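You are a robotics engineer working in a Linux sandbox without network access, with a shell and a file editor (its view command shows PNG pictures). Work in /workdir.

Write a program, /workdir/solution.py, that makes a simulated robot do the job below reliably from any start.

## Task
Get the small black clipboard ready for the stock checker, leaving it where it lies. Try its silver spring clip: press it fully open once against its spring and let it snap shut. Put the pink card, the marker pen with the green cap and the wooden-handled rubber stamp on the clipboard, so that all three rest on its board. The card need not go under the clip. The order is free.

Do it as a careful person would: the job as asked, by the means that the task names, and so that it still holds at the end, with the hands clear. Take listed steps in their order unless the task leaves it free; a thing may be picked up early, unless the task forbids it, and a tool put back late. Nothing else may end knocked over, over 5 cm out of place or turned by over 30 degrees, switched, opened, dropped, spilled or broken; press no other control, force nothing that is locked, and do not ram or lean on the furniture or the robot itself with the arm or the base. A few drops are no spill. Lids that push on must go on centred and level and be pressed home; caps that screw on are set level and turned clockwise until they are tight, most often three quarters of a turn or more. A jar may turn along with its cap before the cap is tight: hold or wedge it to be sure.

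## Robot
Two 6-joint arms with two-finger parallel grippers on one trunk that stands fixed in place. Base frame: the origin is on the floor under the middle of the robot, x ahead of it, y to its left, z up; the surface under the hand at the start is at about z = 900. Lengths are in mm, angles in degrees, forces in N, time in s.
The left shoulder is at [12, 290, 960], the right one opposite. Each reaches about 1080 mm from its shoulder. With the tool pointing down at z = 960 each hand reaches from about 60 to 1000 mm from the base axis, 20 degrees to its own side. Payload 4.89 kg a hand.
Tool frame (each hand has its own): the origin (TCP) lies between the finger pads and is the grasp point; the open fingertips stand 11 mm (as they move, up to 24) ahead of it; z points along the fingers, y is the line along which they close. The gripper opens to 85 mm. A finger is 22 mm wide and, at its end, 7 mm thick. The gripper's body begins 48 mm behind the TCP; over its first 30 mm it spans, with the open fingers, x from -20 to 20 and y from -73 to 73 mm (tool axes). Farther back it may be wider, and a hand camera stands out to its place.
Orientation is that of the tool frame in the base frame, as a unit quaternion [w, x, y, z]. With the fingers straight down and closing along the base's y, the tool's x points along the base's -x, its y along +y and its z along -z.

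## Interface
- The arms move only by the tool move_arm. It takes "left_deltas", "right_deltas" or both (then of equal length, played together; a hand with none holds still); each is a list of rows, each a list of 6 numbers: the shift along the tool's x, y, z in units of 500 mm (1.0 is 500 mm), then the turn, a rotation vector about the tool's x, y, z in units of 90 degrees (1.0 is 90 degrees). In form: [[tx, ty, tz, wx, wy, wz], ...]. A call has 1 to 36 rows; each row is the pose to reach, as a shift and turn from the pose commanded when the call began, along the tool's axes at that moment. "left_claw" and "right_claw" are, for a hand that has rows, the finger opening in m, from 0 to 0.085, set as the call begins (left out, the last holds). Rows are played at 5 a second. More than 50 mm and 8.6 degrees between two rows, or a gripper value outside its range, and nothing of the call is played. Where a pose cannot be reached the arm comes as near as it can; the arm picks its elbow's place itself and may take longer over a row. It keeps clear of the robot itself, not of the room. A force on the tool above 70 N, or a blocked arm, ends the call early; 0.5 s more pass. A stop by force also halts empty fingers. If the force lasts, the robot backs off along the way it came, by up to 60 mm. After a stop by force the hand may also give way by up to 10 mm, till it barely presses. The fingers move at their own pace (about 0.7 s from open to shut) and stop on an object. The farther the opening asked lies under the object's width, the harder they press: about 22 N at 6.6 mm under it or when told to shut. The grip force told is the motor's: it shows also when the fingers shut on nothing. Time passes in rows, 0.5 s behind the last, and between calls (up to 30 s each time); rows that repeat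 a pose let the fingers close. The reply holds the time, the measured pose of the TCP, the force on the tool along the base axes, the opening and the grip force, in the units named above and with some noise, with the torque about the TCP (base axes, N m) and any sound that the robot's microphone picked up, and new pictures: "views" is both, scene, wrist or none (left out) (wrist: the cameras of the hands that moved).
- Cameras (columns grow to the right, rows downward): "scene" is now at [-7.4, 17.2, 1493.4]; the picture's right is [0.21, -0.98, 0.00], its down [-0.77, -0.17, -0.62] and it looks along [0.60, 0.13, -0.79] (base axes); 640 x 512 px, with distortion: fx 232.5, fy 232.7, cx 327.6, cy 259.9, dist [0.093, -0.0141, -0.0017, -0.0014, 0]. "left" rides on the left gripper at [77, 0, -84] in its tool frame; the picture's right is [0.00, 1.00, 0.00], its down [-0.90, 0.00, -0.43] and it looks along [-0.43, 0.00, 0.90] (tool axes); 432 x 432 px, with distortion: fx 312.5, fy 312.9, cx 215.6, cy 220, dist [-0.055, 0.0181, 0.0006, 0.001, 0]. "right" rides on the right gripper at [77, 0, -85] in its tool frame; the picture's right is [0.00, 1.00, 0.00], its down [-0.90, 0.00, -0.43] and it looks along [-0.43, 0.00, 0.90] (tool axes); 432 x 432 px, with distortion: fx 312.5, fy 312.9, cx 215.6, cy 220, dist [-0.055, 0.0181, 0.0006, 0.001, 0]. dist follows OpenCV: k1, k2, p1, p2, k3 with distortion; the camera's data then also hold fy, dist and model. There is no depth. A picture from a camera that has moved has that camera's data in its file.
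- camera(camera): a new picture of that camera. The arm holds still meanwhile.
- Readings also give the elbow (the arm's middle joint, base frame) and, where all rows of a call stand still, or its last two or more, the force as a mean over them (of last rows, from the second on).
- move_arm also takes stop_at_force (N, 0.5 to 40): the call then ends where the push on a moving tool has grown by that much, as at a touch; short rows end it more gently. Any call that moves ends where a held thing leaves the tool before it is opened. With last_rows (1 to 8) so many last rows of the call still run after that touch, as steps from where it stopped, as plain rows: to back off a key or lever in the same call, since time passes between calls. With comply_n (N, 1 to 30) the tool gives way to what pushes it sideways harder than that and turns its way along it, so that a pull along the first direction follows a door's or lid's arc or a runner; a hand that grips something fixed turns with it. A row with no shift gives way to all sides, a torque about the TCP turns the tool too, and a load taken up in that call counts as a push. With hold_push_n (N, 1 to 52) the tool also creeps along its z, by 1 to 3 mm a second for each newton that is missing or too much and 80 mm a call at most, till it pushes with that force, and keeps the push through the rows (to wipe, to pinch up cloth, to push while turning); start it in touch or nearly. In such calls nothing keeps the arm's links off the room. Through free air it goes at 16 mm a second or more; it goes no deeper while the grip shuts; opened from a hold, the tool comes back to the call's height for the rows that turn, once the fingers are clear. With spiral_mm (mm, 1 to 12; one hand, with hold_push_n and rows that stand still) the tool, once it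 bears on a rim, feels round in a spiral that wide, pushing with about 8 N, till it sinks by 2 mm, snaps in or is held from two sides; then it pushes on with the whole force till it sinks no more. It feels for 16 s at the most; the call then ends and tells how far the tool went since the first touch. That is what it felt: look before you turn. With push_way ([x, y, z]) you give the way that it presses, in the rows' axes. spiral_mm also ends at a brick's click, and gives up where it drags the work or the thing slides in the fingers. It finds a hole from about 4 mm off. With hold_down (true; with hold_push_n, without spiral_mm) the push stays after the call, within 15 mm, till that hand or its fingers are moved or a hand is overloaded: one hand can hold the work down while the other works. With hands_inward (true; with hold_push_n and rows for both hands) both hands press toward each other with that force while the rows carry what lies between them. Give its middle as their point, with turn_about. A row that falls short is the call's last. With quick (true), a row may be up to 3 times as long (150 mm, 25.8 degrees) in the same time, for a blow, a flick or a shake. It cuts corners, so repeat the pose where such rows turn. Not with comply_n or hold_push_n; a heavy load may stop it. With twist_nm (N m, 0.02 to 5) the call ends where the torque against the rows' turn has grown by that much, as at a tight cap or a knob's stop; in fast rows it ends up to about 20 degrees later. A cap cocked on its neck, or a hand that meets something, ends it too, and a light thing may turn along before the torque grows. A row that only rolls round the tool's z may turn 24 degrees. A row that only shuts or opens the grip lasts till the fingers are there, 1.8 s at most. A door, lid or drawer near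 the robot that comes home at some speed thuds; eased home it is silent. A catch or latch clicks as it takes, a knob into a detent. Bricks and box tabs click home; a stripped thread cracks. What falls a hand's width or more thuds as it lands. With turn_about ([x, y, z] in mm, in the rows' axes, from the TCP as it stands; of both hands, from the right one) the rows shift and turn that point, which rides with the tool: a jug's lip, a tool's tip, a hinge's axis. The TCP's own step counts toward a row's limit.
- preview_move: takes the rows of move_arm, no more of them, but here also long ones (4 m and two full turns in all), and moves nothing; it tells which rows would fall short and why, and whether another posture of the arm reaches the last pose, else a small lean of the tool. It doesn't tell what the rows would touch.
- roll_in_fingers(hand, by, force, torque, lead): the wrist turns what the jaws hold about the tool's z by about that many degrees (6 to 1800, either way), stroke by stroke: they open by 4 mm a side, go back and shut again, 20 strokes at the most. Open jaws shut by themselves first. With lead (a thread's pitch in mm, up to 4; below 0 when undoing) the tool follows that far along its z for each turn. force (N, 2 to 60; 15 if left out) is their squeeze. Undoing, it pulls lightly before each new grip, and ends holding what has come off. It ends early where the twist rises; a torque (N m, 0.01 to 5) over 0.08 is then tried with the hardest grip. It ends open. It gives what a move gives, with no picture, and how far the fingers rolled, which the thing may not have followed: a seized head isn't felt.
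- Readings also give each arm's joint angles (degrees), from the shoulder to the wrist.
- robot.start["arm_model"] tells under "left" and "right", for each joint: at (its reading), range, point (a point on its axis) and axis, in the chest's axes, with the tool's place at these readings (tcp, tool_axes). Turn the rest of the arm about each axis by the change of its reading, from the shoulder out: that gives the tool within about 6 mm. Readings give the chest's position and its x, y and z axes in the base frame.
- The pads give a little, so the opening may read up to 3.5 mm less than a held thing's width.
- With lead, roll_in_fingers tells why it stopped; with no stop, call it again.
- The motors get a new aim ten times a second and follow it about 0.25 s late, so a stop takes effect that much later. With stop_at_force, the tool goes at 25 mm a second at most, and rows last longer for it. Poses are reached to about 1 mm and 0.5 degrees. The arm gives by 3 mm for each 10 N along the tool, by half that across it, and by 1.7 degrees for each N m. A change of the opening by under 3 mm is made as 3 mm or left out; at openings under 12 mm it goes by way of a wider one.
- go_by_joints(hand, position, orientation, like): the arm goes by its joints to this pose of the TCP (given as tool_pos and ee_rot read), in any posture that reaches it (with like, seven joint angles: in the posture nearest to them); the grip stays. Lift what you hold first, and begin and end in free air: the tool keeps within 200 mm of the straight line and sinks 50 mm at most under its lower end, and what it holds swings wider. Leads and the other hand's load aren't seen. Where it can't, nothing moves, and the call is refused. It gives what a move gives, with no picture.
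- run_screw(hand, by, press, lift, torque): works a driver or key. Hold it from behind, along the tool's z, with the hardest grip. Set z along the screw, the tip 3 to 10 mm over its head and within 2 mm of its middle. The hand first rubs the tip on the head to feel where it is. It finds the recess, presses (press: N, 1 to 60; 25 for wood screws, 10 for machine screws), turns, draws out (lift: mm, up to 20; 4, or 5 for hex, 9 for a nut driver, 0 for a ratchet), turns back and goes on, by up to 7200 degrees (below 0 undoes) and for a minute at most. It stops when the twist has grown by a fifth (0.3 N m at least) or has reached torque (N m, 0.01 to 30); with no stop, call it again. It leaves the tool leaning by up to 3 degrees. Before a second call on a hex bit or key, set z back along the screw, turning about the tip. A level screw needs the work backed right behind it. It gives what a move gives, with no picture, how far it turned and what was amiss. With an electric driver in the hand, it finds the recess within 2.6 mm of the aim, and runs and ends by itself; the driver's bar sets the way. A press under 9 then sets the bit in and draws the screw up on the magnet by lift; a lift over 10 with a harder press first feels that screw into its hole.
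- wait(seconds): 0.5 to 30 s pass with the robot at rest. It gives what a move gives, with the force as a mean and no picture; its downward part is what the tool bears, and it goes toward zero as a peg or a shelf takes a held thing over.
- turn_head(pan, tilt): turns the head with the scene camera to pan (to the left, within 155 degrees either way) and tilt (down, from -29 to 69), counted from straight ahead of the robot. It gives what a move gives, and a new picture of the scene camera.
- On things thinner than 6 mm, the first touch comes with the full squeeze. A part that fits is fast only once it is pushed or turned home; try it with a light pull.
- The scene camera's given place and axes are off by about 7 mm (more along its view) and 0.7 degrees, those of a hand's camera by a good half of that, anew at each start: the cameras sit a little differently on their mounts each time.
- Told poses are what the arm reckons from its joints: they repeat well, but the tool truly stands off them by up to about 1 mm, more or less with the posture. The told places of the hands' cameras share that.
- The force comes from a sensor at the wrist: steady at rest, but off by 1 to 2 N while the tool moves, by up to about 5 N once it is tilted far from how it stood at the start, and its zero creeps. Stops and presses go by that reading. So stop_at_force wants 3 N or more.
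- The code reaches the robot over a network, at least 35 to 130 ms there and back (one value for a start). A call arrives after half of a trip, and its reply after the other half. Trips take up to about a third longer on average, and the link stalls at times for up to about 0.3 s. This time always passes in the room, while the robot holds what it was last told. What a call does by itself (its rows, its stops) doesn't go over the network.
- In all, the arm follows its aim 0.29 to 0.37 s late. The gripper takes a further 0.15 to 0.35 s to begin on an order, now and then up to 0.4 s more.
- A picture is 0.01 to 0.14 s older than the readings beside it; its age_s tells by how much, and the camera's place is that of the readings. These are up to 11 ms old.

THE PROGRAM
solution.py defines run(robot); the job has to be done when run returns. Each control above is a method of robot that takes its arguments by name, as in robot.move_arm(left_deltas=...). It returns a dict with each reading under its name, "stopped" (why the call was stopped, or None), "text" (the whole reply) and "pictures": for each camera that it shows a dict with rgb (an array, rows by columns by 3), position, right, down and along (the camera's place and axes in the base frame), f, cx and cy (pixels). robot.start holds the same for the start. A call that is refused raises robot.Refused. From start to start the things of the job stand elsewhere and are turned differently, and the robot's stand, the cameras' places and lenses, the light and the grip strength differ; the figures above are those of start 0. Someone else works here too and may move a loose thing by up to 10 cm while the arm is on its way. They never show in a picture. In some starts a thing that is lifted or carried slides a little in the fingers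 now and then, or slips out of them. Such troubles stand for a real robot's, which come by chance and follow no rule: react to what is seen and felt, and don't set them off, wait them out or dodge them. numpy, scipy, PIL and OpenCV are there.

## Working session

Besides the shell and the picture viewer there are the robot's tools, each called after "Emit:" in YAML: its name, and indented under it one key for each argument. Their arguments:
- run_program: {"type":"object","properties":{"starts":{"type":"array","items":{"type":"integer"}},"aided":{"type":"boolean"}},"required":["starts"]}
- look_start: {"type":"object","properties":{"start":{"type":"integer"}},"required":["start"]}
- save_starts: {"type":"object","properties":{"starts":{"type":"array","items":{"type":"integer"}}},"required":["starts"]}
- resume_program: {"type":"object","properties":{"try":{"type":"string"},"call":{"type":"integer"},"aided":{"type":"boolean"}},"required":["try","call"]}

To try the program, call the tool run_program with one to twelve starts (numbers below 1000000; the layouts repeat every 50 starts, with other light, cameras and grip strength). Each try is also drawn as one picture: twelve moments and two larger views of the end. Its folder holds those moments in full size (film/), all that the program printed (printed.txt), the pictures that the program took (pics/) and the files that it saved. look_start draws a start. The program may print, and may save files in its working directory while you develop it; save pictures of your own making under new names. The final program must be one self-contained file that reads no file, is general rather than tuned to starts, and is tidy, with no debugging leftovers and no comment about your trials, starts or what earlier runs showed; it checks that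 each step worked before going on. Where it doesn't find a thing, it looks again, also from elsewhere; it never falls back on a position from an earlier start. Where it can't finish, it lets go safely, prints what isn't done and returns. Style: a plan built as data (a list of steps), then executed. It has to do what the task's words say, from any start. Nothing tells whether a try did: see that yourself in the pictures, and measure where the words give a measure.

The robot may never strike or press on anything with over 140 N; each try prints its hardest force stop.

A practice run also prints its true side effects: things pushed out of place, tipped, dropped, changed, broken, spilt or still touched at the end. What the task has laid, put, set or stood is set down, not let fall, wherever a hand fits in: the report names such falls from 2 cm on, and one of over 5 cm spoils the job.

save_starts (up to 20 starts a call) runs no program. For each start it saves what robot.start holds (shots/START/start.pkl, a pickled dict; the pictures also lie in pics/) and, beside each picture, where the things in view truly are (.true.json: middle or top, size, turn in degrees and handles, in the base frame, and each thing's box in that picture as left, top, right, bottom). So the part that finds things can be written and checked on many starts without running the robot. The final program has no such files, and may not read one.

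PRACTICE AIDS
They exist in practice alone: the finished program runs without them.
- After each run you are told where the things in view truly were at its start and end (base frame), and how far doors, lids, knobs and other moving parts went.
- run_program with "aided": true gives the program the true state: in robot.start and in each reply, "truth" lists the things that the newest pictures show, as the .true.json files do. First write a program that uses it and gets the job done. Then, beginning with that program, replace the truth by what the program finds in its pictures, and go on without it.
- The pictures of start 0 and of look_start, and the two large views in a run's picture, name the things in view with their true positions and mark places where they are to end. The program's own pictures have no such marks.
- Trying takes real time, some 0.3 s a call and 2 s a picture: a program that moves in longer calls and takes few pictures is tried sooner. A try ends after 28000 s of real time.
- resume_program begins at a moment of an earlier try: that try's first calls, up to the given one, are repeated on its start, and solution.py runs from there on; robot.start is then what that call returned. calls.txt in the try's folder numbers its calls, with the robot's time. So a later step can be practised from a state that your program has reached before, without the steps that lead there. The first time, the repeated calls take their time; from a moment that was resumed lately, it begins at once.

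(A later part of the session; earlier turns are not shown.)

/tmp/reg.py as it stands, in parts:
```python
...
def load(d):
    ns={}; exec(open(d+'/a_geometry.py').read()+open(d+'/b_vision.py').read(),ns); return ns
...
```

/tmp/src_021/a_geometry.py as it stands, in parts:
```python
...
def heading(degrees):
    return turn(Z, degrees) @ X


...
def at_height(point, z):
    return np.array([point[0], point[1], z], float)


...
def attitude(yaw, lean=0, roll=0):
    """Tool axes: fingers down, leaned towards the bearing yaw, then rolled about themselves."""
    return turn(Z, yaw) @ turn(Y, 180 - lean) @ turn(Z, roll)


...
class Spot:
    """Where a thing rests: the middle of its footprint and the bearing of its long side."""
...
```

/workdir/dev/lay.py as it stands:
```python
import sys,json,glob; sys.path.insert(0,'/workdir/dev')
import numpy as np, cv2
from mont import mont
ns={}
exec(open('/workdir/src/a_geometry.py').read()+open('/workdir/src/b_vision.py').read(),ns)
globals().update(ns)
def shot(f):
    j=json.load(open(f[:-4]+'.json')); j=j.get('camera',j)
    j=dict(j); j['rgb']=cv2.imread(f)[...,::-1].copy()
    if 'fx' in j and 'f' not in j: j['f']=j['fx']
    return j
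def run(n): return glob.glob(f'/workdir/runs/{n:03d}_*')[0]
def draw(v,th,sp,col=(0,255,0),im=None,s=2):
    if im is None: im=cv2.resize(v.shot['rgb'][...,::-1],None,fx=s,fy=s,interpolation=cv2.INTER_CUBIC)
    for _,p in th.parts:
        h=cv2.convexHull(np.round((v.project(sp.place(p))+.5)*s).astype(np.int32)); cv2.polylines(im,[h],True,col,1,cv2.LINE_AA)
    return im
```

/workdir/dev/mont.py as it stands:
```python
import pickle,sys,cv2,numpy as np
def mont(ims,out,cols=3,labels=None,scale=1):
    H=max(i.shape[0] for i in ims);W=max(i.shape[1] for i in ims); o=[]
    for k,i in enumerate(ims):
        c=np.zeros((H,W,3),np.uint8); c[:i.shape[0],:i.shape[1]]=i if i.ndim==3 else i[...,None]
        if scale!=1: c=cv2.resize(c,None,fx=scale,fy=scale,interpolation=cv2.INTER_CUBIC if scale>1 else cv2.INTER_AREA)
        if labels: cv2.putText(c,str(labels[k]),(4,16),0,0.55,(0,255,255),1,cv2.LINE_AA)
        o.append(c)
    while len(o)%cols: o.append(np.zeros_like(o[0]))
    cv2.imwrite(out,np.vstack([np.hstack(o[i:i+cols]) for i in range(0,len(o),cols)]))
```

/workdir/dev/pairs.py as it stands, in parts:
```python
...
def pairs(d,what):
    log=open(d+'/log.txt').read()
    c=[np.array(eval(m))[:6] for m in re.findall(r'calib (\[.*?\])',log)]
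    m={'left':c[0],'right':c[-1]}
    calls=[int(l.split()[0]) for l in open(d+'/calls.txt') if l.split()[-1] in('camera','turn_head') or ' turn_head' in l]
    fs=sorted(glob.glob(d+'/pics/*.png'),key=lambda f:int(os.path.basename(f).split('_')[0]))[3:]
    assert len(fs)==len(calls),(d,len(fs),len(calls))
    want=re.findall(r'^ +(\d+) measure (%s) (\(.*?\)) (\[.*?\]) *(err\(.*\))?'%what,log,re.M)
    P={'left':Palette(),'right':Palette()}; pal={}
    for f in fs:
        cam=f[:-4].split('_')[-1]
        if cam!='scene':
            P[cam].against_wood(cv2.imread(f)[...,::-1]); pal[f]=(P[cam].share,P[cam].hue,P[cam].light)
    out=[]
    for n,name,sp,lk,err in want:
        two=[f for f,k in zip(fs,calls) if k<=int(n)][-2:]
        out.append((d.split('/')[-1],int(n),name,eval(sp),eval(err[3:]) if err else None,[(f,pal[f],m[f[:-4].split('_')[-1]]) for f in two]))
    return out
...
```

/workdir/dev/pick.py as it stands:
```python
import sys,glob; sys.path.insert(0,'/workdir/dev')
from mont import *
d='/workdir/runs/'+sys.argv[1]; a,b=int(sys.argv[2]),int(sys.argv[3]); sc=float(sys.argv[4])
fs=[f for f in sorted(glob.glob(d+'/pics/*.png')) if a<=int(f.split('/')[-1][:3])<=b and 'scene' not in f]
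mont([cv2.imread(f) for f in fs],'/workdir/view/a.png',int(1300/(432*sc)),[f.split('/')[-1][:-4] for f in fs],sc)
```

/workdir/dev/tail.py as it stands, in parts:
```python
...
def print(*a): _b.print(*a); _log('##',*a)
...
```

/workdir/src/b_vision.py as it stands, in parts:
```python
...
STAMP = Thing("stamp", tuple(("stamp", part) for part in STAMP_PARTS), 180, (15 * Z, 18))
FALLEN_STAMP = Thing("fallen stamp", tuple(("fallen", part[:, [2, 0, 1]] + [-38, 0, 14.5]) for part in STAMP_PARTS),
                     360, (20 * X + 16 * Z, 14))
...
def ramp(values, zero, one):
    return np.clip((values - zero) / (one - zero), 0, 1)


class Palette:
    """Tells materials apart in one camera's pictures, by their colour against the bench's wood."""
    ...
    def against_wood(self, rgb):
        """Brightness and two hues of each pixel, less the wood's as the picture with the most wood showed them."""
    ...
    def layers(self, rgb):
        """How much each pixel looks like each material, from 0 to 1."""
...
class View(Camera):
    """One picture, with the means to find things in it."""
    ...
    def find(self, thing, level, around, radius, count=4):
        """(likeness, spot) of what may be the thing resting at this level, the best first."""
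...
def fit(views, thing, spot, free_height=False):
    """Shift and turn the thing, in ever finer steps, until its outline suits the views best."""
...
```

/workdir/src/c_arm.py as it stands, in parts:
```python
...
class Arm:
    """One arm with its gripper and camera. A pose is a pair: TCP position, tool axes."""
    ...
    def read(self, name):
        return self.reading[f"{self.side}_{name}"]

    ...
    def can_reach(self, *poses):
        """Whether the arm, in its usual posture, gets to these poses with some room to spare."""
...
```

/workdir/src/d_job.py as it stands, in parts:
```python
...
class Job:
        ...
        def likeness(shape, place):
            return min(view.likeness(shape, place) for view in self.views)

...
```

Emit:
run_program:
  starts: [5,7,13,18]
  aided: true

```text
start 5: the program ran to its end; ended at 733 s after 409 calls; force stops 0; side effects: none; picture: runs/034_start5/film.png
truly, at the start (base frame, mm): small clipboard clip middle [909.0, -191.0, 920.0], turned to -0.0 degrees (shut 0.0, open 25.0); index card middle [642.0, -119.0, 901.0], turned 113.0 degrees; small clipboard middle [835.0, -175.0, 909.0], turned -102.0 degrees; marker pen middle [680.0, 327.0, 908.0], turned 0.0 degrees; rubber stamp middle [739.0, 452.0, 939.0], turned -4.0 degrees; white label roll middle [793.0, -319.0, 958.0], turned -90.0 degrees; white label roll middle [757.0, -403.0, 958.0], turned -90.0 degrees; sachet middle [614.0, 186.0, 908.0]; low open carton middle [780.0, -362.0, 952.0], turned -107.0 degrees; marker cap middle [680.0, 272.0, 910.0], turned 0.0 degrees; label roll middle [815.0, -55.0, 929.0], turned -70.0 degrees; sachet middle [644.0, 76.0, 908.0]; label roll middle [738.0, 110.0, 937.0],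 turned -80.0 degrees; handwritten note middle [605.0, -565.0, 900.0], its own corners [[570.0, -491.0, 901.0], [542.0, -618.0, 900.0], [640.0, -639.0, 900.0], [667.0, -512.0, 900.0]], 100% lying open; label roll middle [828.0, 55.0, 929.0], turned -20.0 degrees
truly, at the end (base frame, mm): small clipboard clip middle [909.0, -191.0, 920.0], turned to -0.0 degrees (shut 0.0, open 25.0); index card middle [642.0, -119.0, 901.0], turned 113.0 degrees; small clipboard middle [835.0, -175.0, 909.0], turned -102.0 degrees; marker pen middle [680.0, 327.0, 908.0], turned 0.0 degrees; rubber stamp middle [660.0, -181.0, 916.0], turned 31.0 degrees; handwritten note middle [605.0, -565.0, 900.0], its own corners [[570.0, -491.0, 901.0], [542.0, -618.0, 900.0], [640.0, -639.0, 900.0], [667.0, -512.0, 900.0]], 100% lying open; white label roll middle [750.0, -415.0, 958.0], turned -84.0 degrees; marker cap middle [552.0, 800.0, 910.0], turned -90.0 degrees; marker cap middle [680.0, 272.0, 910.0], turned 0.0 degrees; sachet middle [614.0, 186.0, 908.0]; low open carton middle [768.0, -372.0, 952.0], turned -101.0 degrees
truly, parts that move: small clipboard clip turns from 0 (shut) to 25 (open) degrees: -0 at the start, -0 to -0 on the way, -0 at the end; tape gun pressure roller turns from 0 (shut) to 360 (open) degrees: -0 at the start, -0 to -0 on the way, -0 at the end
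bring the stamp over: it slipped out of the fingers
case: the fingers met something on the way to the fallen stamp
  up at (653.9,-160.4,900.0,-80.5) attempt 1
case: TEST laid (-190, -18, -12)
  up at (564.7,-223.4,900.0,81.8) attempt 1
case: TEST laid (-170, -40, -60)
case: the fingers met something on the way to the fallen stamp
case: the fingers met something on the way to the fallen stamp
case: the fingers met something on the way to the fallen stamp
case: the fingers met something on the way to the fallen stamp
case: the fingers met something on the way to the fallen stamp
Not done: the card is not on the board; the marker is not on the board; the stamp is not on the board; the clip has not been tried

start 7: the program ran to its end; ended at 510 s after 261 calls; force stops 0; side effects: none; picture: runs/034_start7/film.png
truly, at the start (base frame, mm): small clipboard clip middle [859.0, -191.0, 920.0], turned to -0.0 degrees (shut 0.0, open 25.0); index card middle [496.0, -36.0, 901.0], turned -18.0 degrees; small clipboard middle [785.0, -175.0, 909.0], turned -102.0 degrees; marker pen middle [630.0, 327.0, 908.0], turned 0.0 degrees; rubber stamp middle [784.0, 387.0, 939.0], turned 131.0 degrees; marker cap middle [630.0, 272.0, 910.0], turned 0.0 degrees; sachet middle [564.0, 186.0, 908.0]; label roll middle [688.0, 110.0, 937.0], turned -80.0 degrees; sachet middle [594.0, 76.0, 908.0]; label roll middle [778.0, 55.0, 929.0], turned -20.0 degrees; white label roll middle [743.0, -319.0, 958.0], turned -90.0 degrees; white label roll middle [707.0, -403.0, 958.0], turned -90.0 degrees; low open carton middle [730.0, -362.0, 952.0], turned -107.0 degrees; label roll middle [765.0, -55.0, 929.0], turned -70.0 degrees; wad of clear bags middle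 [890.0, 53.0, 963.0]
truly, at the end (base frame, mm): small clipboard clip middle [859.0, -191.0, 920.0], turned to -0.0 degrees (shut 0.0, open 25.0); index card middle [496.0, -36.0, 901.0], turned -18.0 degrees; small clipboard middle [785.0, -175.0, 909.0], turned -102.0 degrees; marker pen middle [630.0, 327.0, 908.0], turned 0.0 degrees; rubber stamp middle [604.0, -176.0, 939.0], turned 89.0 degrees; handwritten note middle [555.0, -565.0, 900.0], its own corners [[520.0, -491.0, 901.0], [492.0, -618.0, 900.0], [590.0, -639.0, 900.0], [617.0, -512.0, 900.0]], 100% lying open; white label roll middle [708.0, -403.0, 958.0], turned -91.0 degrees; marker cap middle [630.0, 272.0, 910.0], turned 0.0 degrees; marker cap middle [502.0, 800.0, 910.0], turned -90.0 degrees; low open carton middle [732.0, -362.0, 952.0], turned -108.0 degrees; sachet middle [564.0, 186.0, 908.0]; white label roll middle [746.0, -319.0, 958.0], turned -91.0 degrees; marker pen middle [557.0, 800.0, 908.0], turned -90.0 degrees
truly, parts that move: small clipboard clip turns from 0 (shut) to 25 (open) degrees: -0 at the start, -0 to -0 on the way, -0 at the end; tape gun pressure roller turns from 0 (shut) to 360 (open) degrees: -0 at the start, -0 to -0 on the way, -0 at the end
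case: TEST laid (-150, -18, -12)
  up at (527.7,-162.2,900.0,89.5) attempt 1
case: TEST laid (-170, -18, 60)
  up at (514.9,-148.6,900.0,-30.2) attempt 1
case: the fallen stamp is no longer where it was
  up at (604.6,-176.1,900.0,88.8) attempt 1
Not done: the card is not on the board; the marker is not on the board; the stamp is not on the board; the clip has not been tried

start 13: the program ran to its end; ended at 1485 s after 1112 calls; force stops 0; side effects: none; picture: runs/034_start13/film.png
truly, at the start (base frame, mm): small clipboard clip middle [859.0, -291.0, 920.0], turned to -0.0 degrees (shut 0.0, open 25.0); index card middle [498.0, -299.0, 901.0], turned -97.0 degrees; small clipboard middle [785.0, -275.0, 909.0], turned -102.0 degrees; marker pen middle [630.0, 227.0, 908.0], turned 0.0 degrees; rubber stamp middle [694.0, 129.0, 939.0], turned -63.0 degrees; white label roll middle [707.0, -503.0, 958.0], turned -90.0 degrees; white label roll middle [743.0, -419.0, 958.0], turned -90.0 degrees; low open carton middle [730.0, -462.0, 952.0], turned -107.0 degrees; sachet middle [564.0, 86.0, 908.0]; sachet middle [594.0, -24.0, 908.0]; marker cap middle [630.0, 172.0, 910.0], turned 0.0 degrees; label roll middle [688.0, 10.0, 937.0], turned -80.0 degrees; handwritten note middle [555.0, -665.0, 900.0], its own corners [[519.0, -591.0, 901.0], [492.0, -718.0, 900.0], [590.0, -739.0, 900.0], [617.0, -612.0, 900.0]], 100% lying open; label roll middle [765.0, -155.0, 929.0], turned -70.0 degrees; label roll middle [778.0, -45.0, 929.0], turned -20.0 degrees; small open carton middle [1015.0, -365.0, 950.0], turned -99.0 degrees
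truly, at the end (base frame, mm): small clipboard clip middle [859.0, -291.0, 920.0], turned to -0.0 degrees (shut 0.0, open 25.0); index card middle [497.0, -300.0, 901.0], turned -98.0 degrees; small clipboard middle [785.0, -275.0, 909.0], turned -102.0 degrees; marker pen middle [630.0, 227.0, 908.0], turned 0.0 degrees; rubber stamp middle [511.0, -531.0, 939.0], turned -121.0 degrees; marker cap middle [502.0, 700.0, 910.0], turned -90.0 degrees; handwritten note middle [555.0, -665.0, 900.0], its own corners [[519.0, -591.0, 901.0], [492.0, -718.0, 900.0], [590.0, -739.0, 900.0], [617.0, -612.0, 900.0]], 100% lying open; white label roll middle [708.0, -504.0, 958.0], turned -90.0 degrees; marker pen middle [557.0, 700.0, 908.0], turned -90.0 degrees; low open carton middle [733.0, -463.0, 952.0], turned -108.0 degrees; white label roll middle [745.0, -420.0, 958.0], turned -90.0 degrees
truly, parts that move: small clipboard clip turns from 0 (shut) to 25 (open) degrees: -0 at the start, -0 to -0 on the way, -0 at the end; tape gun pressure roller turns from 0 (shut) to 360 (open) degrees: -0 at the start, -0 to -0 on the way, -0 at the end; tape gun tape roll turns from 0 (shut) to 360 (open) degrees: 0.1 at the start, 0.1 to 0.1 on the way, 0.1 at the end; order box short right flap turns from 0 (shut) to 190 (open) degrees: 102 at the start, 102 to 102 on the way, 102 at the end
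case: TEST laid (-185, -60, 5)
case: the fingers met something on the way to the fallen stamp
case: the fingers met something on the way to the fallen stamp
case: the fingers met something on the way to the fallen stamp
case: the fingers met something on the way to the fallen stamp
case: the fingers met something on the way to the fallen stamp
case: the stamp is nowhere to be seen
case: the fingers met something on the way to the fallen stamp
case: the fingers met something on the way to the fallen stamp
case: the fingers met something on the way to the fallen stamp
  up at (519.0,-212.1,900.0,-80.2) attempt 4
case: TEST laid (-240, -90, -90)
case: the fallen stamp is no longer where it was
case: the fingers met something on the way to the fallen stamp
case: the fingers met something on the way to the fallen stamp
  up at (511.9,-530.6,900.0,59.2) attempt 4
Not done: the card is not on the board; the marker is not on the board; the stamp is not on the board; the clip has not been tried

start 18: the program ran to its end; ended at 1776 s after 1393 calls; force stops 0; side effects: none; picture: runs/034_start18/film.png
truly, at the start (base frame, mm): small clipboard clip middle [809.0, -191.0, 920.0], turned to -0.0 degrees (shut 0.0, open 25.0); index card middle [515.0, -115.0, 901.0], turned 71.0 degrees; small clipboard middle [735.0, -175.0, 909.0], turned -102.0 degrees; marker pen middle [580.0, 327.0, 908.0], turned 0.0 degrees; rubber stamp middle [690.0, 298.0, 939.0], turned 15.0 degrees; marker cap middle [580.0, 272.0, 910.0], turned 0.0 degrees; white label roll middle [693.0, -319.0, 958.0], turned -90.0 degrees; white label roll middle [657.0, -403.0, 958.0], turned -90.0 degrees; low open carton middle [680.0, -362.0, 952.0], turned -107.0 degrees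; sachet middle [514.0, 186.0, 908.0]; label roll middle [638.0, 110.0, 937.0], turned -80.0 degrees; sachet middle [544.0, 76.0, 908.0]; label roll middle [728.0, 55.0, 929.0], turned -20.0 degrees; label roll middle [715.0, -55.0, 929.0], turned -70.0 degrees; handwritten note middle [505.0, -565.0, 900.0], its own corners [[470.0, -491.0, 901.0], [442.0, -618.0, 900.0], [540.0, -639.0, 900.0], [567.0, -512.0, 900.0]], 100% lying open; wad of clear bags middle [840.0, 53.0, 963.0]
truly, at the end (base frame, mm): small clipboard clip middle [809.0, -191.0, 920.0], turned to -0.0 degrees (shut 0.0, open 25.0); index card middle [515.0, -114.0, 901.0], turned 71.0 degrees; small clipboard middle [735.0, -175.0, 909.0], turned -102.0 degrees; marker pen middle [580.0, 327.0, 908.0], turned 0.0 degrees; rubber stamp middle [600.0, -81.0, 916.0], turned 157.0 degrees; handwritten note middle [505.0, -565.0, 900.0], its own corners [[470.0, -491.0, 901.0], [442.0, -618.0, 900.0], [540.0, -639.0, 900.0], [567.0, -512.0, 900.0]], 100% lying open; white label roll middle [657.0, -403.0, 958.0], turned -90.0 degrees; marker cap middle [580.0, 272.0, 910.0], turned 0.0 degrees; low open carton middle [680.0, -362.0, 952.0], turned -107.0 degrees; white label roll middle [693.0, -319.0, 958.0], turned -90.0 degrees; sachet middle [514.0, 186.0, 908.0]; marker cap middle [452.0, 800.0, 910.0], turned -90.0 degrees; marker pen middle [507.0, 800.0, 908.0], turned -90.0 degrees
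truly, parts that move: small clipboard clip turns from 0 (shut) to 25 (open) degrees: -0 at the start, -0 to -0 on the way, -0 at the end; tape gun pressure roller turns from 0 (shut) to 360 (open) degrees: -0 at the start, -0 to -0 on the way, -0 at the end; tape gun tape roll turns from 0 (shut) to 360 (open) degrees: 0.1 at the start, 0.1 to 0.1 on the way, 0.1 at the end; order box short right flap turns from 0 (shut) to 190 (open) degrees: 102 at the start, 102 to 102 on the way, 102 at the end
case: TEST laid (-60, 0, -12)
  up at (494.7,-164.0,900.0,-88.2) attempt 1
case: TEST laid (-160, -18, -100)
case: the fallen stamp is no longer where it was
case: the stamp is nowhere to be seen
case: the stamp is nowhere to be seen
case: the stamp is nowhere to be seen
case: the stamp is nowhere to be seen
case: the stamp is nowhere to be seen
case: the stamp is nowhere to be seen
case: the stamp is nowhere to be seen
case: the stamp is nowhere to be seen
case: the stamp is nowhere to be seen
case: the stamp is nowhere to be seen
Not done: the card is not on the board; the marker is not on the board; the stamp is not on the board; the clip has not been tried
```

```bash
cd /workdir && grep -v clutter runs/034_start18/log.txt | sed -n '/TEST laid (-160/,$p' | cut -c1-150 | head -34; python3 - <<'E'
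import glob,os
d='/workdir/runs/034_start18'
calls=[int(l.split()[0]) for l in open(d+'/calls.txt') if l.split()[-1] in('camera','turn_head') or ' turn_head' in l]
fs=sorted(glob.glob(d+'/pics/*.png'),key=lambda f:int(os.path.basename(f).split('_')[0]))[3:]
print([(c,os.path.basename(f)[:-4]) for c,f in zip(calls,fs) if 170<c<230])
E
```

```text
## case: TEST laid (-160, -18, -100)
   181 measure stamp None [0.52, 0.41] 
   187 measure stamp None [0.54, 0.25] 
   191 measure fallen stamp (574.5,-160.0,900.0,-102.0) [0.58, 0.56] 
   free [ 491.1 -160.8  900. ] [ 487.1 -160.8  900. ]
   196 confirm fallen stamp d [82.3 75.3] -56.0 0.23 0.23 
## case: the fallen stamp is no longer where it was
   225 measure stamp None [0.45, 0.41] 
   229 measure stamp None [0.45, 0.17] 
   255 measure stamp None [0.48, -0.12] 
   304 measure stamp None [0.42, -0.0] 
   310 measure fallen stamp None [0.41, 0.28] 
   314 measure fallen stamp None [0.4, 0.05] 
   322 measure stamp None [0.5, 0.21] 
   326 measure stamp None [0.46, 0.27] 
## case: the stamp is nowhere to be seen
   353 measure stamp None [0.55, 0.24] 
   376 measure stamp None [0.45, 0.19] 
   380 measure stamp None [0.43, 0.06] 
   419 measure stamp None [0.46, 0.18] 
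## case: the stamp is nowhere to be seen
   464 measure stamp None [0.42, 0.21] 
   474 measure stamp None [0.41, 0.21] 
   478 measure stamp None [0.46, 0.15] 
   485 measure stamp None [0.45, 0.42] 
   489 measure stamp None [0.45, 0.2] 
   497 measure stamp None [0.49, -0.11] 
   519 measure stamp None [0.47, -0.13] 
   570 measure stamp None [0.44, 0.06] 
   580 measure stamp None [0.48, 0.21] 
   584 measure stamp None [0.47, 0.25] 
## case: the stamp is nowhere to be seen
   605 measure stamp None [0.47, 0.17] 
   613 measure stamp None [0.54, 0.24] 
[(179, '212_right'), (181, '215_right'), (183, '217_right'), (185, '219_right'), (187, '221_right'), (189, '223_right'), (191, '225_right'), (193, '227_right'), (196, '231_right'), (200, '235_right'), (202, '237_right'), (204, '239_right'), (206, '241_right'), (208, '243_scene'), (210, '245_right'), (212, '247_right'), (214, '249_right'), (216, '251_right'), (219, '254_left'), (221, '256_left'), (223, '258_left'), (225, '261_left'), (227, '263_left'), (229, '265_left')]
```

```bash
cd /workdir && python3 dev/pick.py 034_start18 223 251 0.6
```

```text
(no output)
```

View /workdir/view/a.png

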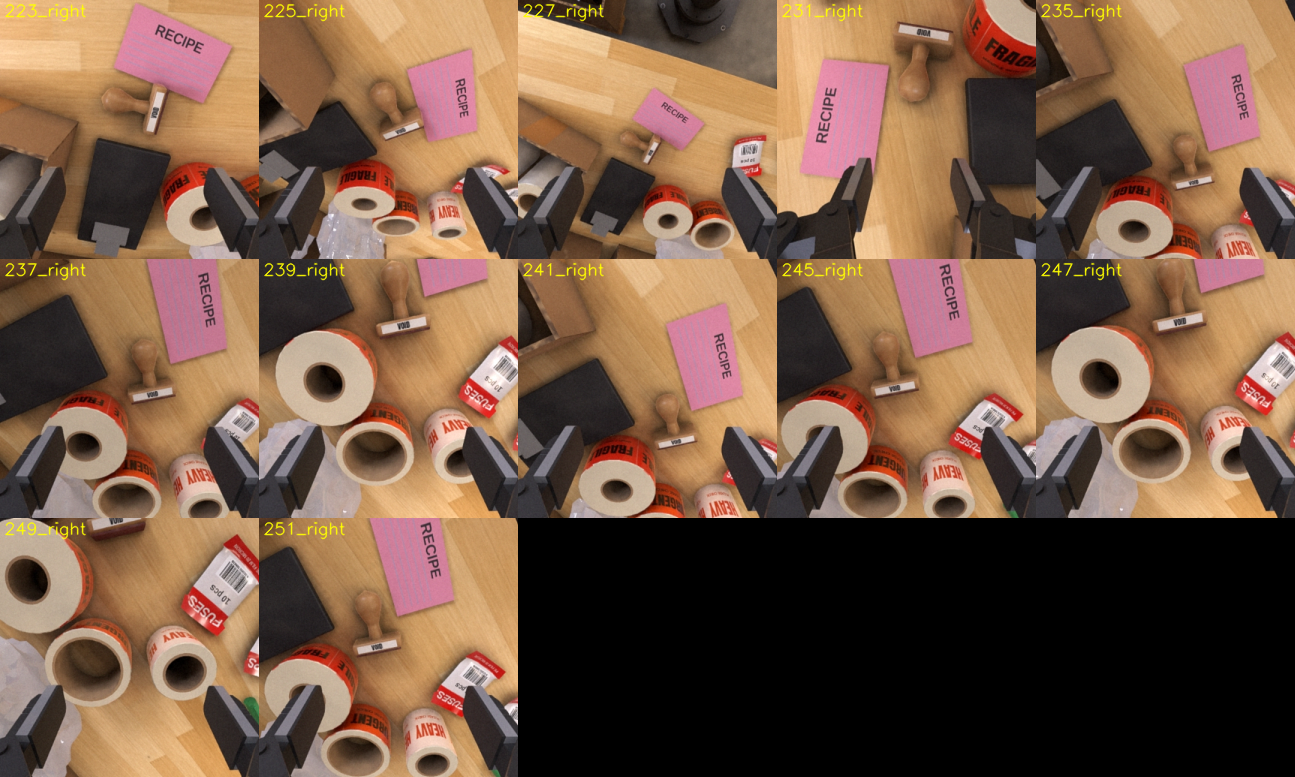

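```bash
cd /workdir && cat > /tmp/t.py <<'E'
import sys; sys.path.insert(0,'/workdir/dev')
from lay import *
import re
d='/workdir/runs/034_start18'
log=open(d+'/log.txt').read(); m=[np.array(eval(m))[:6] for m in re.findall(r'calib (\[.*?\])',log)][-1]
P=Palette()
for f in sorted(glob.glob(d+'/pics/[01]??_right.png'))[:20]: P.against_wood(cv2.imread(f)[...,::-1])
ims=[]
for n in (235,237,241,245,251):
    v=View(shot(f'{d}/pics/{n}_right.png'),P,m)
    for th in (STAMP,FALLEN_STAMP):
        r=v.find(th,900,np.array([574,-160,900.]),220,4)
        print(n,th.name,[(round(l,2),round(s.x),round(s.y),round(s.yaw)) for l,s in r])
    t=fit([v],FALLEN_STAMP,Spot(600,-81,900,-113)); print('   true',t,v.likeness(FALLEN_STAMP,t))
    ims+=[draw(v,FALLEN_STAMP,t,s=1),cv2.cvtColor((v.layers['fallen']*255).astype(np.uint8),cv2.COLOR_GRAY2BGR)]
mont(ims,'/workdir/view/a.png',4,['']*len(ims),0.75)
E
python3 /tmp/t.py
```

```text
235 stamp [(0.41, 612, -97, 0), (0.4, 614, -97, -2), (0.33, 599, -291, 60), (0.33, 599, -291, 60)]
235 fallen stamp [(0.3, 610, -91, -153), (0.29, 607, 55, -134), (0.28, 632, -265, 28), (0.26, 610, -300, -86)]
   true Spot(x=np.float64(609.9274541291702), y=np.float64(-91.30106129342411), z=np.float64(900.0), yaw=np.float64(-153.75)) 0.3074904680252075
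237 stamp [(0.44, 650, -22, 36), (0.33, 628, -90, 2), (0.27, 614, -92, 4), (0.0, 643, -262, -18)]
237 fallen stamp [(0.46, 646, -262, -2), (0.3, 644, -87, -154), (0.28, 668, -89, -22), (0.28, 668, -88, -22)]
   true Spot(x=np.float64(601.7655544012633), y=np.float64(-78.79764084855819), z=np.float64(900.0), yaw=np.float64(-113.75)) 0.3688351511955261
241 stamp [(0.41, 611, -96, 0), (0.4, 611, -96, 2), (0.32, 599, -291, 59), (0.32, 600, -290, 58)]
241 fallen stamp [(0.35, 708, -261, 40), (0.29, 609, -91, -151), (0.27, 610, -300, -85), (0.24, 673, 15, -108)]
   true Spot(x=np.float64(609.5863969470507), y=np.float64(-90.52236682404289), z=np.float64(900.0), yaw=np.float64(-150.0)) 0.2786722183227539
245 stamp [(0.51, 648, -22, 73), (0.42, 603, -86, 60), (0.36, 622, -89, 0), (0.0, 808, -151, -76)]
245 fallen stamp [(0.24, 766, -122, 147), (0.23, 643, -84, -160), (0.23, 665, -87, -24), (0.21, 531, 56, -134)]
   true Spot(x=np.float64(643.3600553934414), y=np.float64(-83.83426728195919), z=np.float64(900.0), yaw=np.float64(-158.75)) 0.22864878177642822
251 stamp [(0.5, 646, -23, 35), (0.43, 604, -87, 56), (0.37, 622, -90, 1), (0.0, 807, -153, -60)]
251 fallen stamp [(0.23, 668, -87, -28), (0.23, 668, -86, -29), (0.2, 660, 58, -179), (0.19, 636, -85, -160)]
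   true Spot(x=np.float64(636.7651620384502), y=np.float64(-84.7541613635357), z=np.float64(900.0), yaw=np.float64(-160.0)) 0.19222944974899292
```

View /workdir/view/a.png

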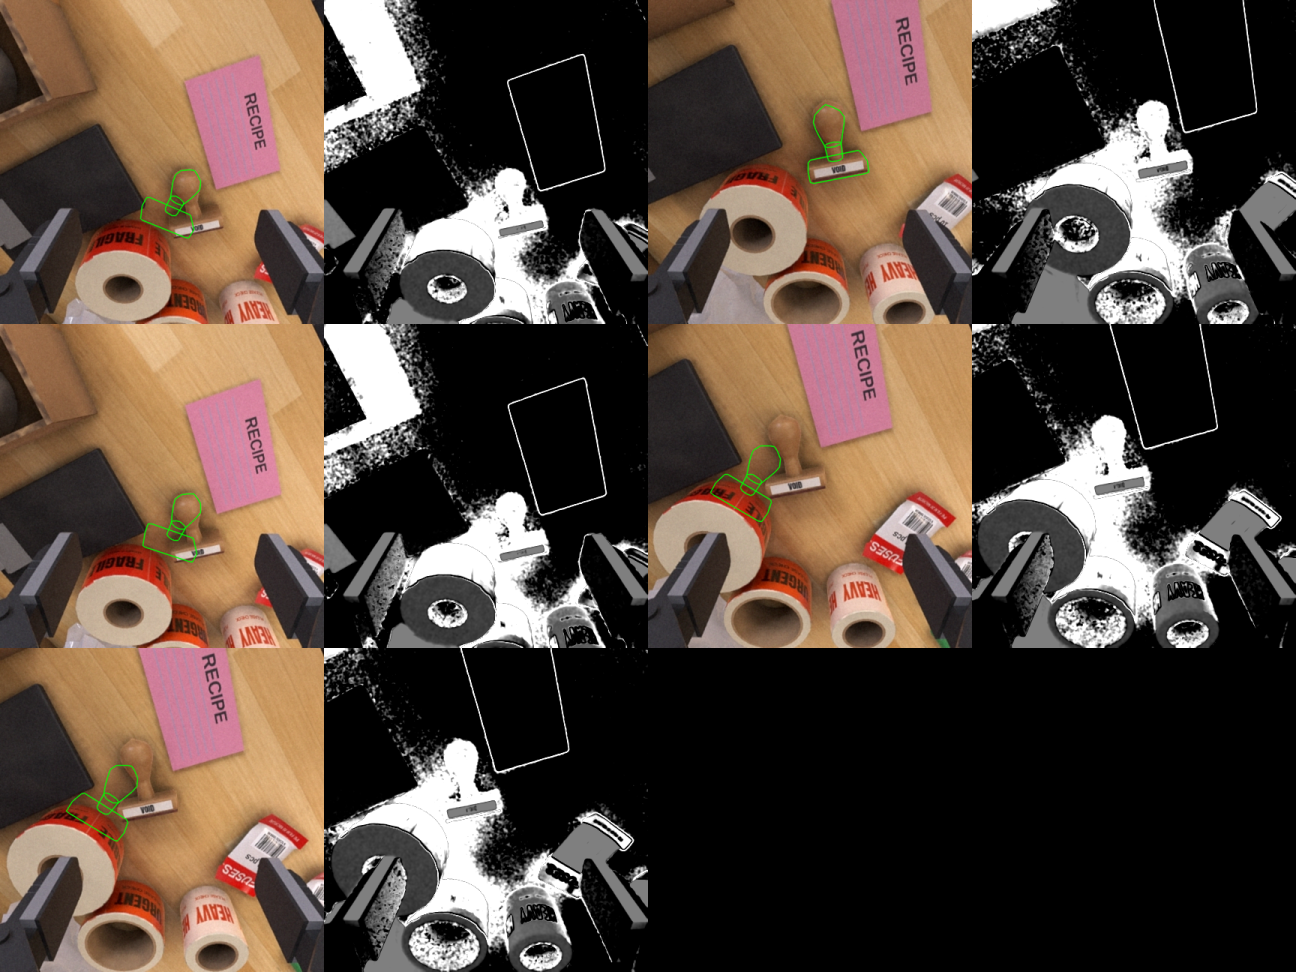

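```bash
cd /workdir && cat > /tmp/t.py <<'E'
import sys; sys.path.insert(0,'/workdir/dev')
from lay import *
import re
d='/workdir/runs/034_start18'
P=Palette()
for f in sorted(glob.glob(d+'/pics/[01]??_right.png'))[:20]: P.against_wood(cv2.imread(f)[...,::-1])
ims=[]
def g(a,lo,hi): return cv2.applyColorMap((np.clip((a-lo)/(hi-lo),0,1)*255).astype(np.uint8),cv2.COLORMAP_TURBO)
for n in (237,245):
    rgb=cv2.imread(f'{d}/pics/{n}_right.png')[...,::-1]
    l,y,r=P.against_wood(rgb)
    ims+=[rgb[...,::-1].copy(),g(l,-1.2,0.3),g(y,-0.25,0.25),g(r,-0.05,0.25)]
mont(ims,'/workdir/view/a.png',4,['rgb','light','yellow','ruddy']*2,0.75)
E
python3 /tmp/t.py; ls dev
```

```text
base.py
build.sh
c1.py
c2.py
data.py
dev_list.py
dev_sheet.py
drop.py
drop2.py
ex1.py
ex2.py
ex3.py
ex4.py
ex5.py
ex6.py
fall.py
fitstamp.py
last.py
last.sh
lay.py
m1.py
mkdrop.py
mont.py
pairs.py
pick.py
pics.py
rv.py
t1.py
tail.py
```

View /workdir/view/a.png

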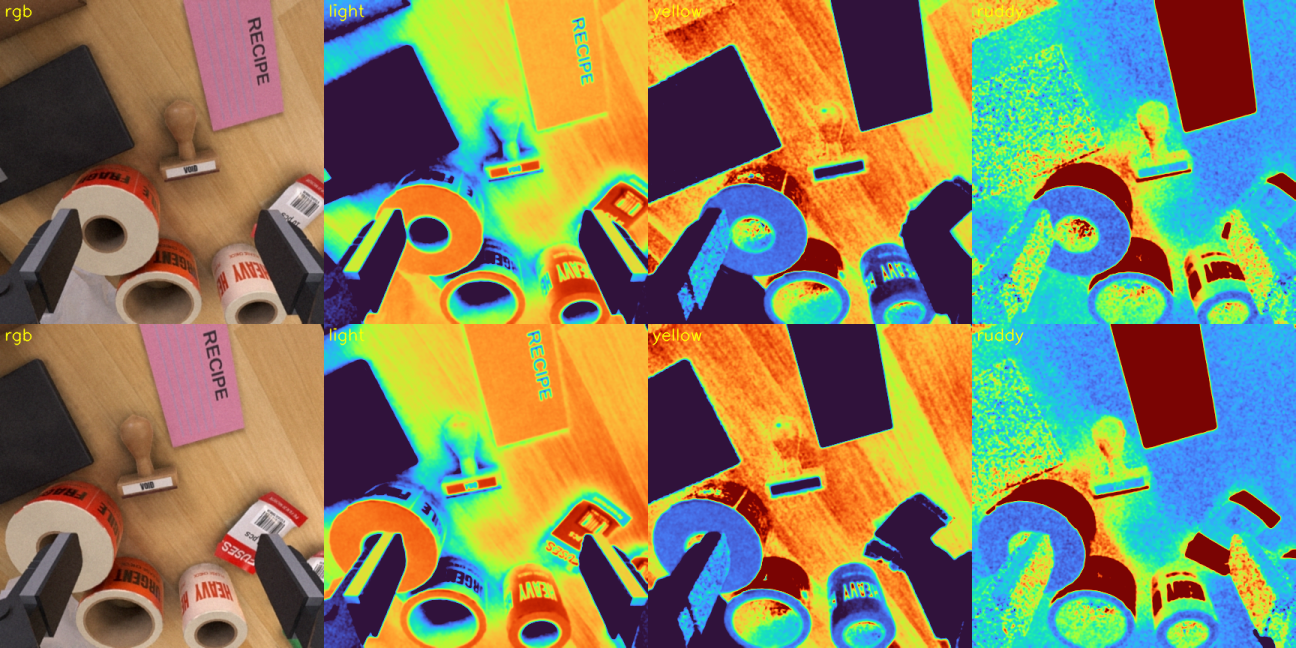

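```bash
cd /workdir && cat > /tmp/t.py <<'E'
import sys; sys.path.insert(0,'/workdir/dev')
from lay import *
import re
ims=[]
def g(a,lo,hi): return cv2.applyColorMap((np.clip((a-lo)/(hi-lo),0,1)*255).astype(np.uint8),cv2.COLORMAP_TURBO)
for d,n in (('034_start18',237),('034_start18',235),('029_start5',304),('028_start76',272)):
    d='/workdir/runs/'+d
    P=Palette()
    for f in sorted(glob.glob(d+'/pics/[01]??_right.png'))[:20]: P.against_wood(cv2.imread(f)[...,::-1])
    rgb=cv2.imread(f'{d}/pics/{n}_right.png')[...,::-1]
    l,y,r=P.against_wood(rgb)
    red=(ramp(r,0.4,0.7)*ramp(y,-0.3,-0.1)).astype(np.float32)
    ims+=[rgb[...,::-1].copy(),g(red,0,1),g(r,-0.05,0.25)]
    for s,k in ((25,.55),(40,.6)):
        ims.append(g(r-k*cv2.GaussianBlur(red,(0,0),s),-0.05,0.25))
mont(ims,'/workdir/view/a.png',5,['rgb','red','ruddy','25','40']*4,0.6)
E
python3 /tmp/t.py
```

```text
(no output)
```

View /workdir/view/a.png

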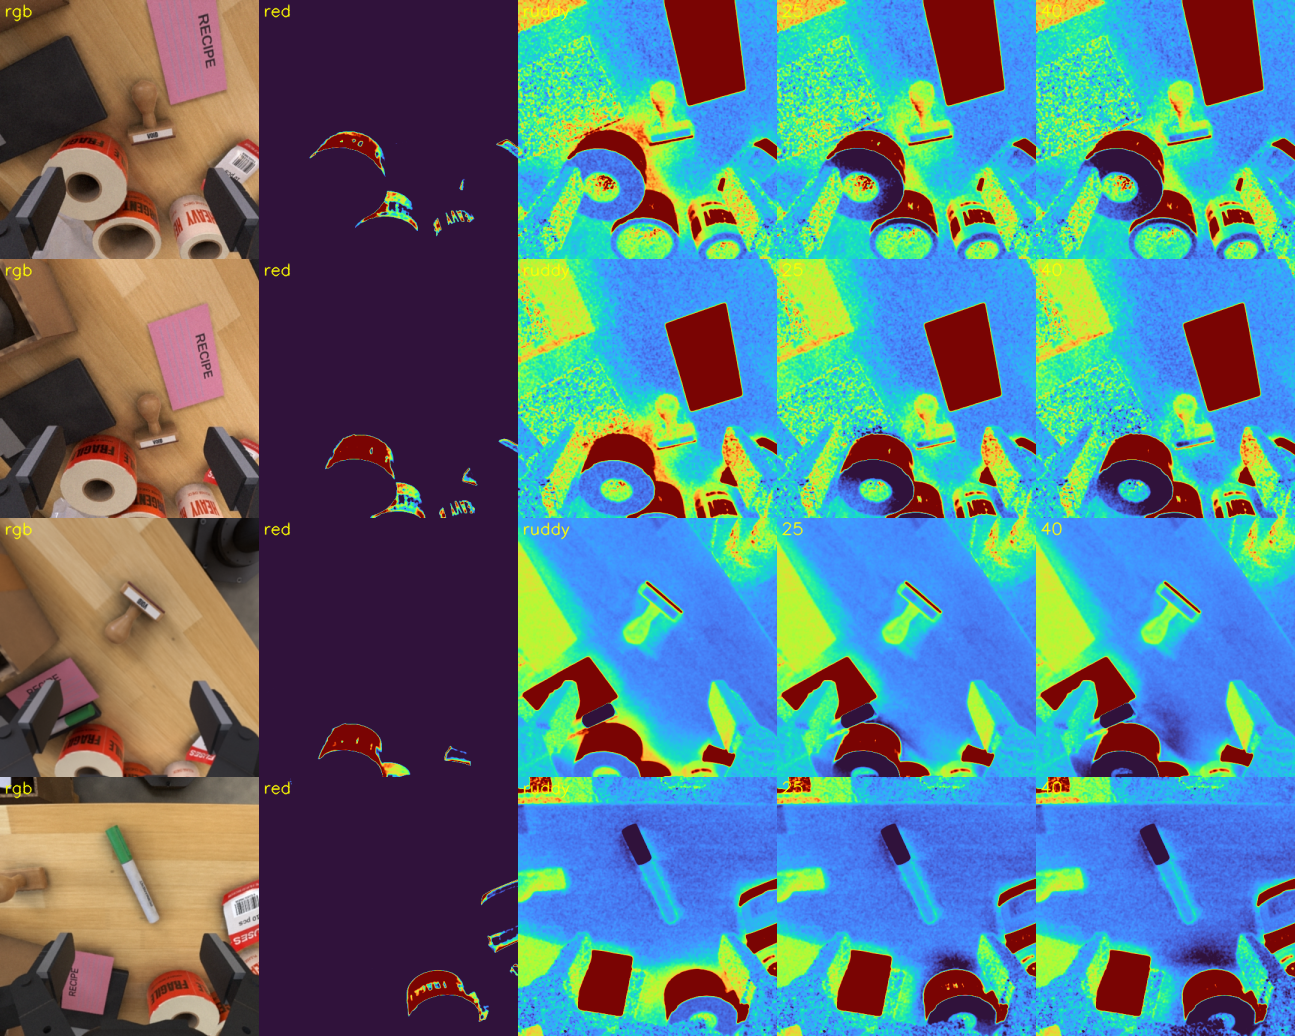

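```bash
cd /workdir && cat > /tmp/t.py <<'E'
import sys,pickle,glob; sys.path.insert(0,'/workdir/dev')
ns={}
exec(''.join(open('/workdir/src/'+f).read() for f in ('a_geometry.py','b_vision.py','c_arm.py','d_job.py')),ns); globals().update(ns)
class R: start=pickle.load(open(sorted(glob.glob('/workdir/shots/*/start.pkl'))[0],'rb'))
a=Arm(R,'right')
for lean in (0,-20,-25,-30,-35,-45,60):
    for z in (930,1065):
        ok=[d for d in range(300,1100,10) if a.can_reach((at_height(a.base+d*heading(15),z),attitude(15,lean)))]
        print(lean,z,ok[0],ok[-1],end=' | ')
    print()
E
python3 /tmp/t.py; grep -v clutter runs/034_start13/log.txt | sed -n '/TEST laid (-240/,$p' | cut -c1-150 | grep -v None | head -30
```

```text
0 930 300 880 | 0 1065 300 830 | 
-20 930 300 790 | -20 1065 300 740 | 
-25 930 300 770 | -25 1065 300 710 | 
-30 930 300 740 | -30 1065 300 690 | 
-35 930 300 720 | -35 1065 300 670 | 
-45 930 300 680 | -45 1065 300 630 | 
60 930 450 1070 | 60 1065 350 1060 | 
## case: TEST laid (-240, -90, -90)
   1035 measure fallen stamp (537.0,-334.6,900.0,-81.5) [0.75, 0.76] 
   free [ 544.8 -334.7  900. ] [ 524.8 -438.7  900. ]
   1040 confirm fallen stamp d [-0.5 59.7] -4.2 0.03 0.03 
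## case: the fallen stamp is no longer where it was
   1054 measure fallen stamp (551.7,-428.3,900.0,-94.0) [0.79, 0.76] 
   free [ 543.2 -428.1  900. ] [ 515.2 -528.1  900. ]
   1059 confirm fallen stamp d [ 0.4 -0.3] 0.8 0.74 0.74 
## case: the fingers met something on the way to the fallen stamp
   1076 measure fallen stamp (551.3,-428.0,900.0,-93.8) [0.78, 0.8] 
   free [ 543.2 -427.9  900. ] [ 515.2 -527.9  900. ]
   1081 confirm fallen stamp d [ 0.8 -0.3] -0.2 0.76 0.76 
## case: the fingers met something on the way to the fallen stamp
   1092 measure fallen stamp (551.4,-428.2,900.0,-94.0) [0.79, 0.76] 
   free [ 543.2 -428.1  900. ] [ 515.2 -528.1  900. ]
   1097 confirm fallen stamp d [ 0.  -0.3] 0.0 0.75 0.75 
   1099 confirm fallen stamp d [0.  0.2] 0.0 0.68 0.68 
     1100 grip 0 [ 547.5 -456.   930.1] 30.7 28.0
     1105 grip 43 [ 506.7 -519.5  972.8] 42.9 0.1
   1111 measure stamp (511.9,-530.6,900.0,59.2) [0.92, 0.89] err(0.9,0.4,0.0,0.2)
##   up at (511.9,-530.6,900.0,59.2) attempt 4
## Not done: the card is not on the board; the marker is not on the board; the stamp is not on the board; the clip has not been tried
end 1112 1485.0 cpu 93
```

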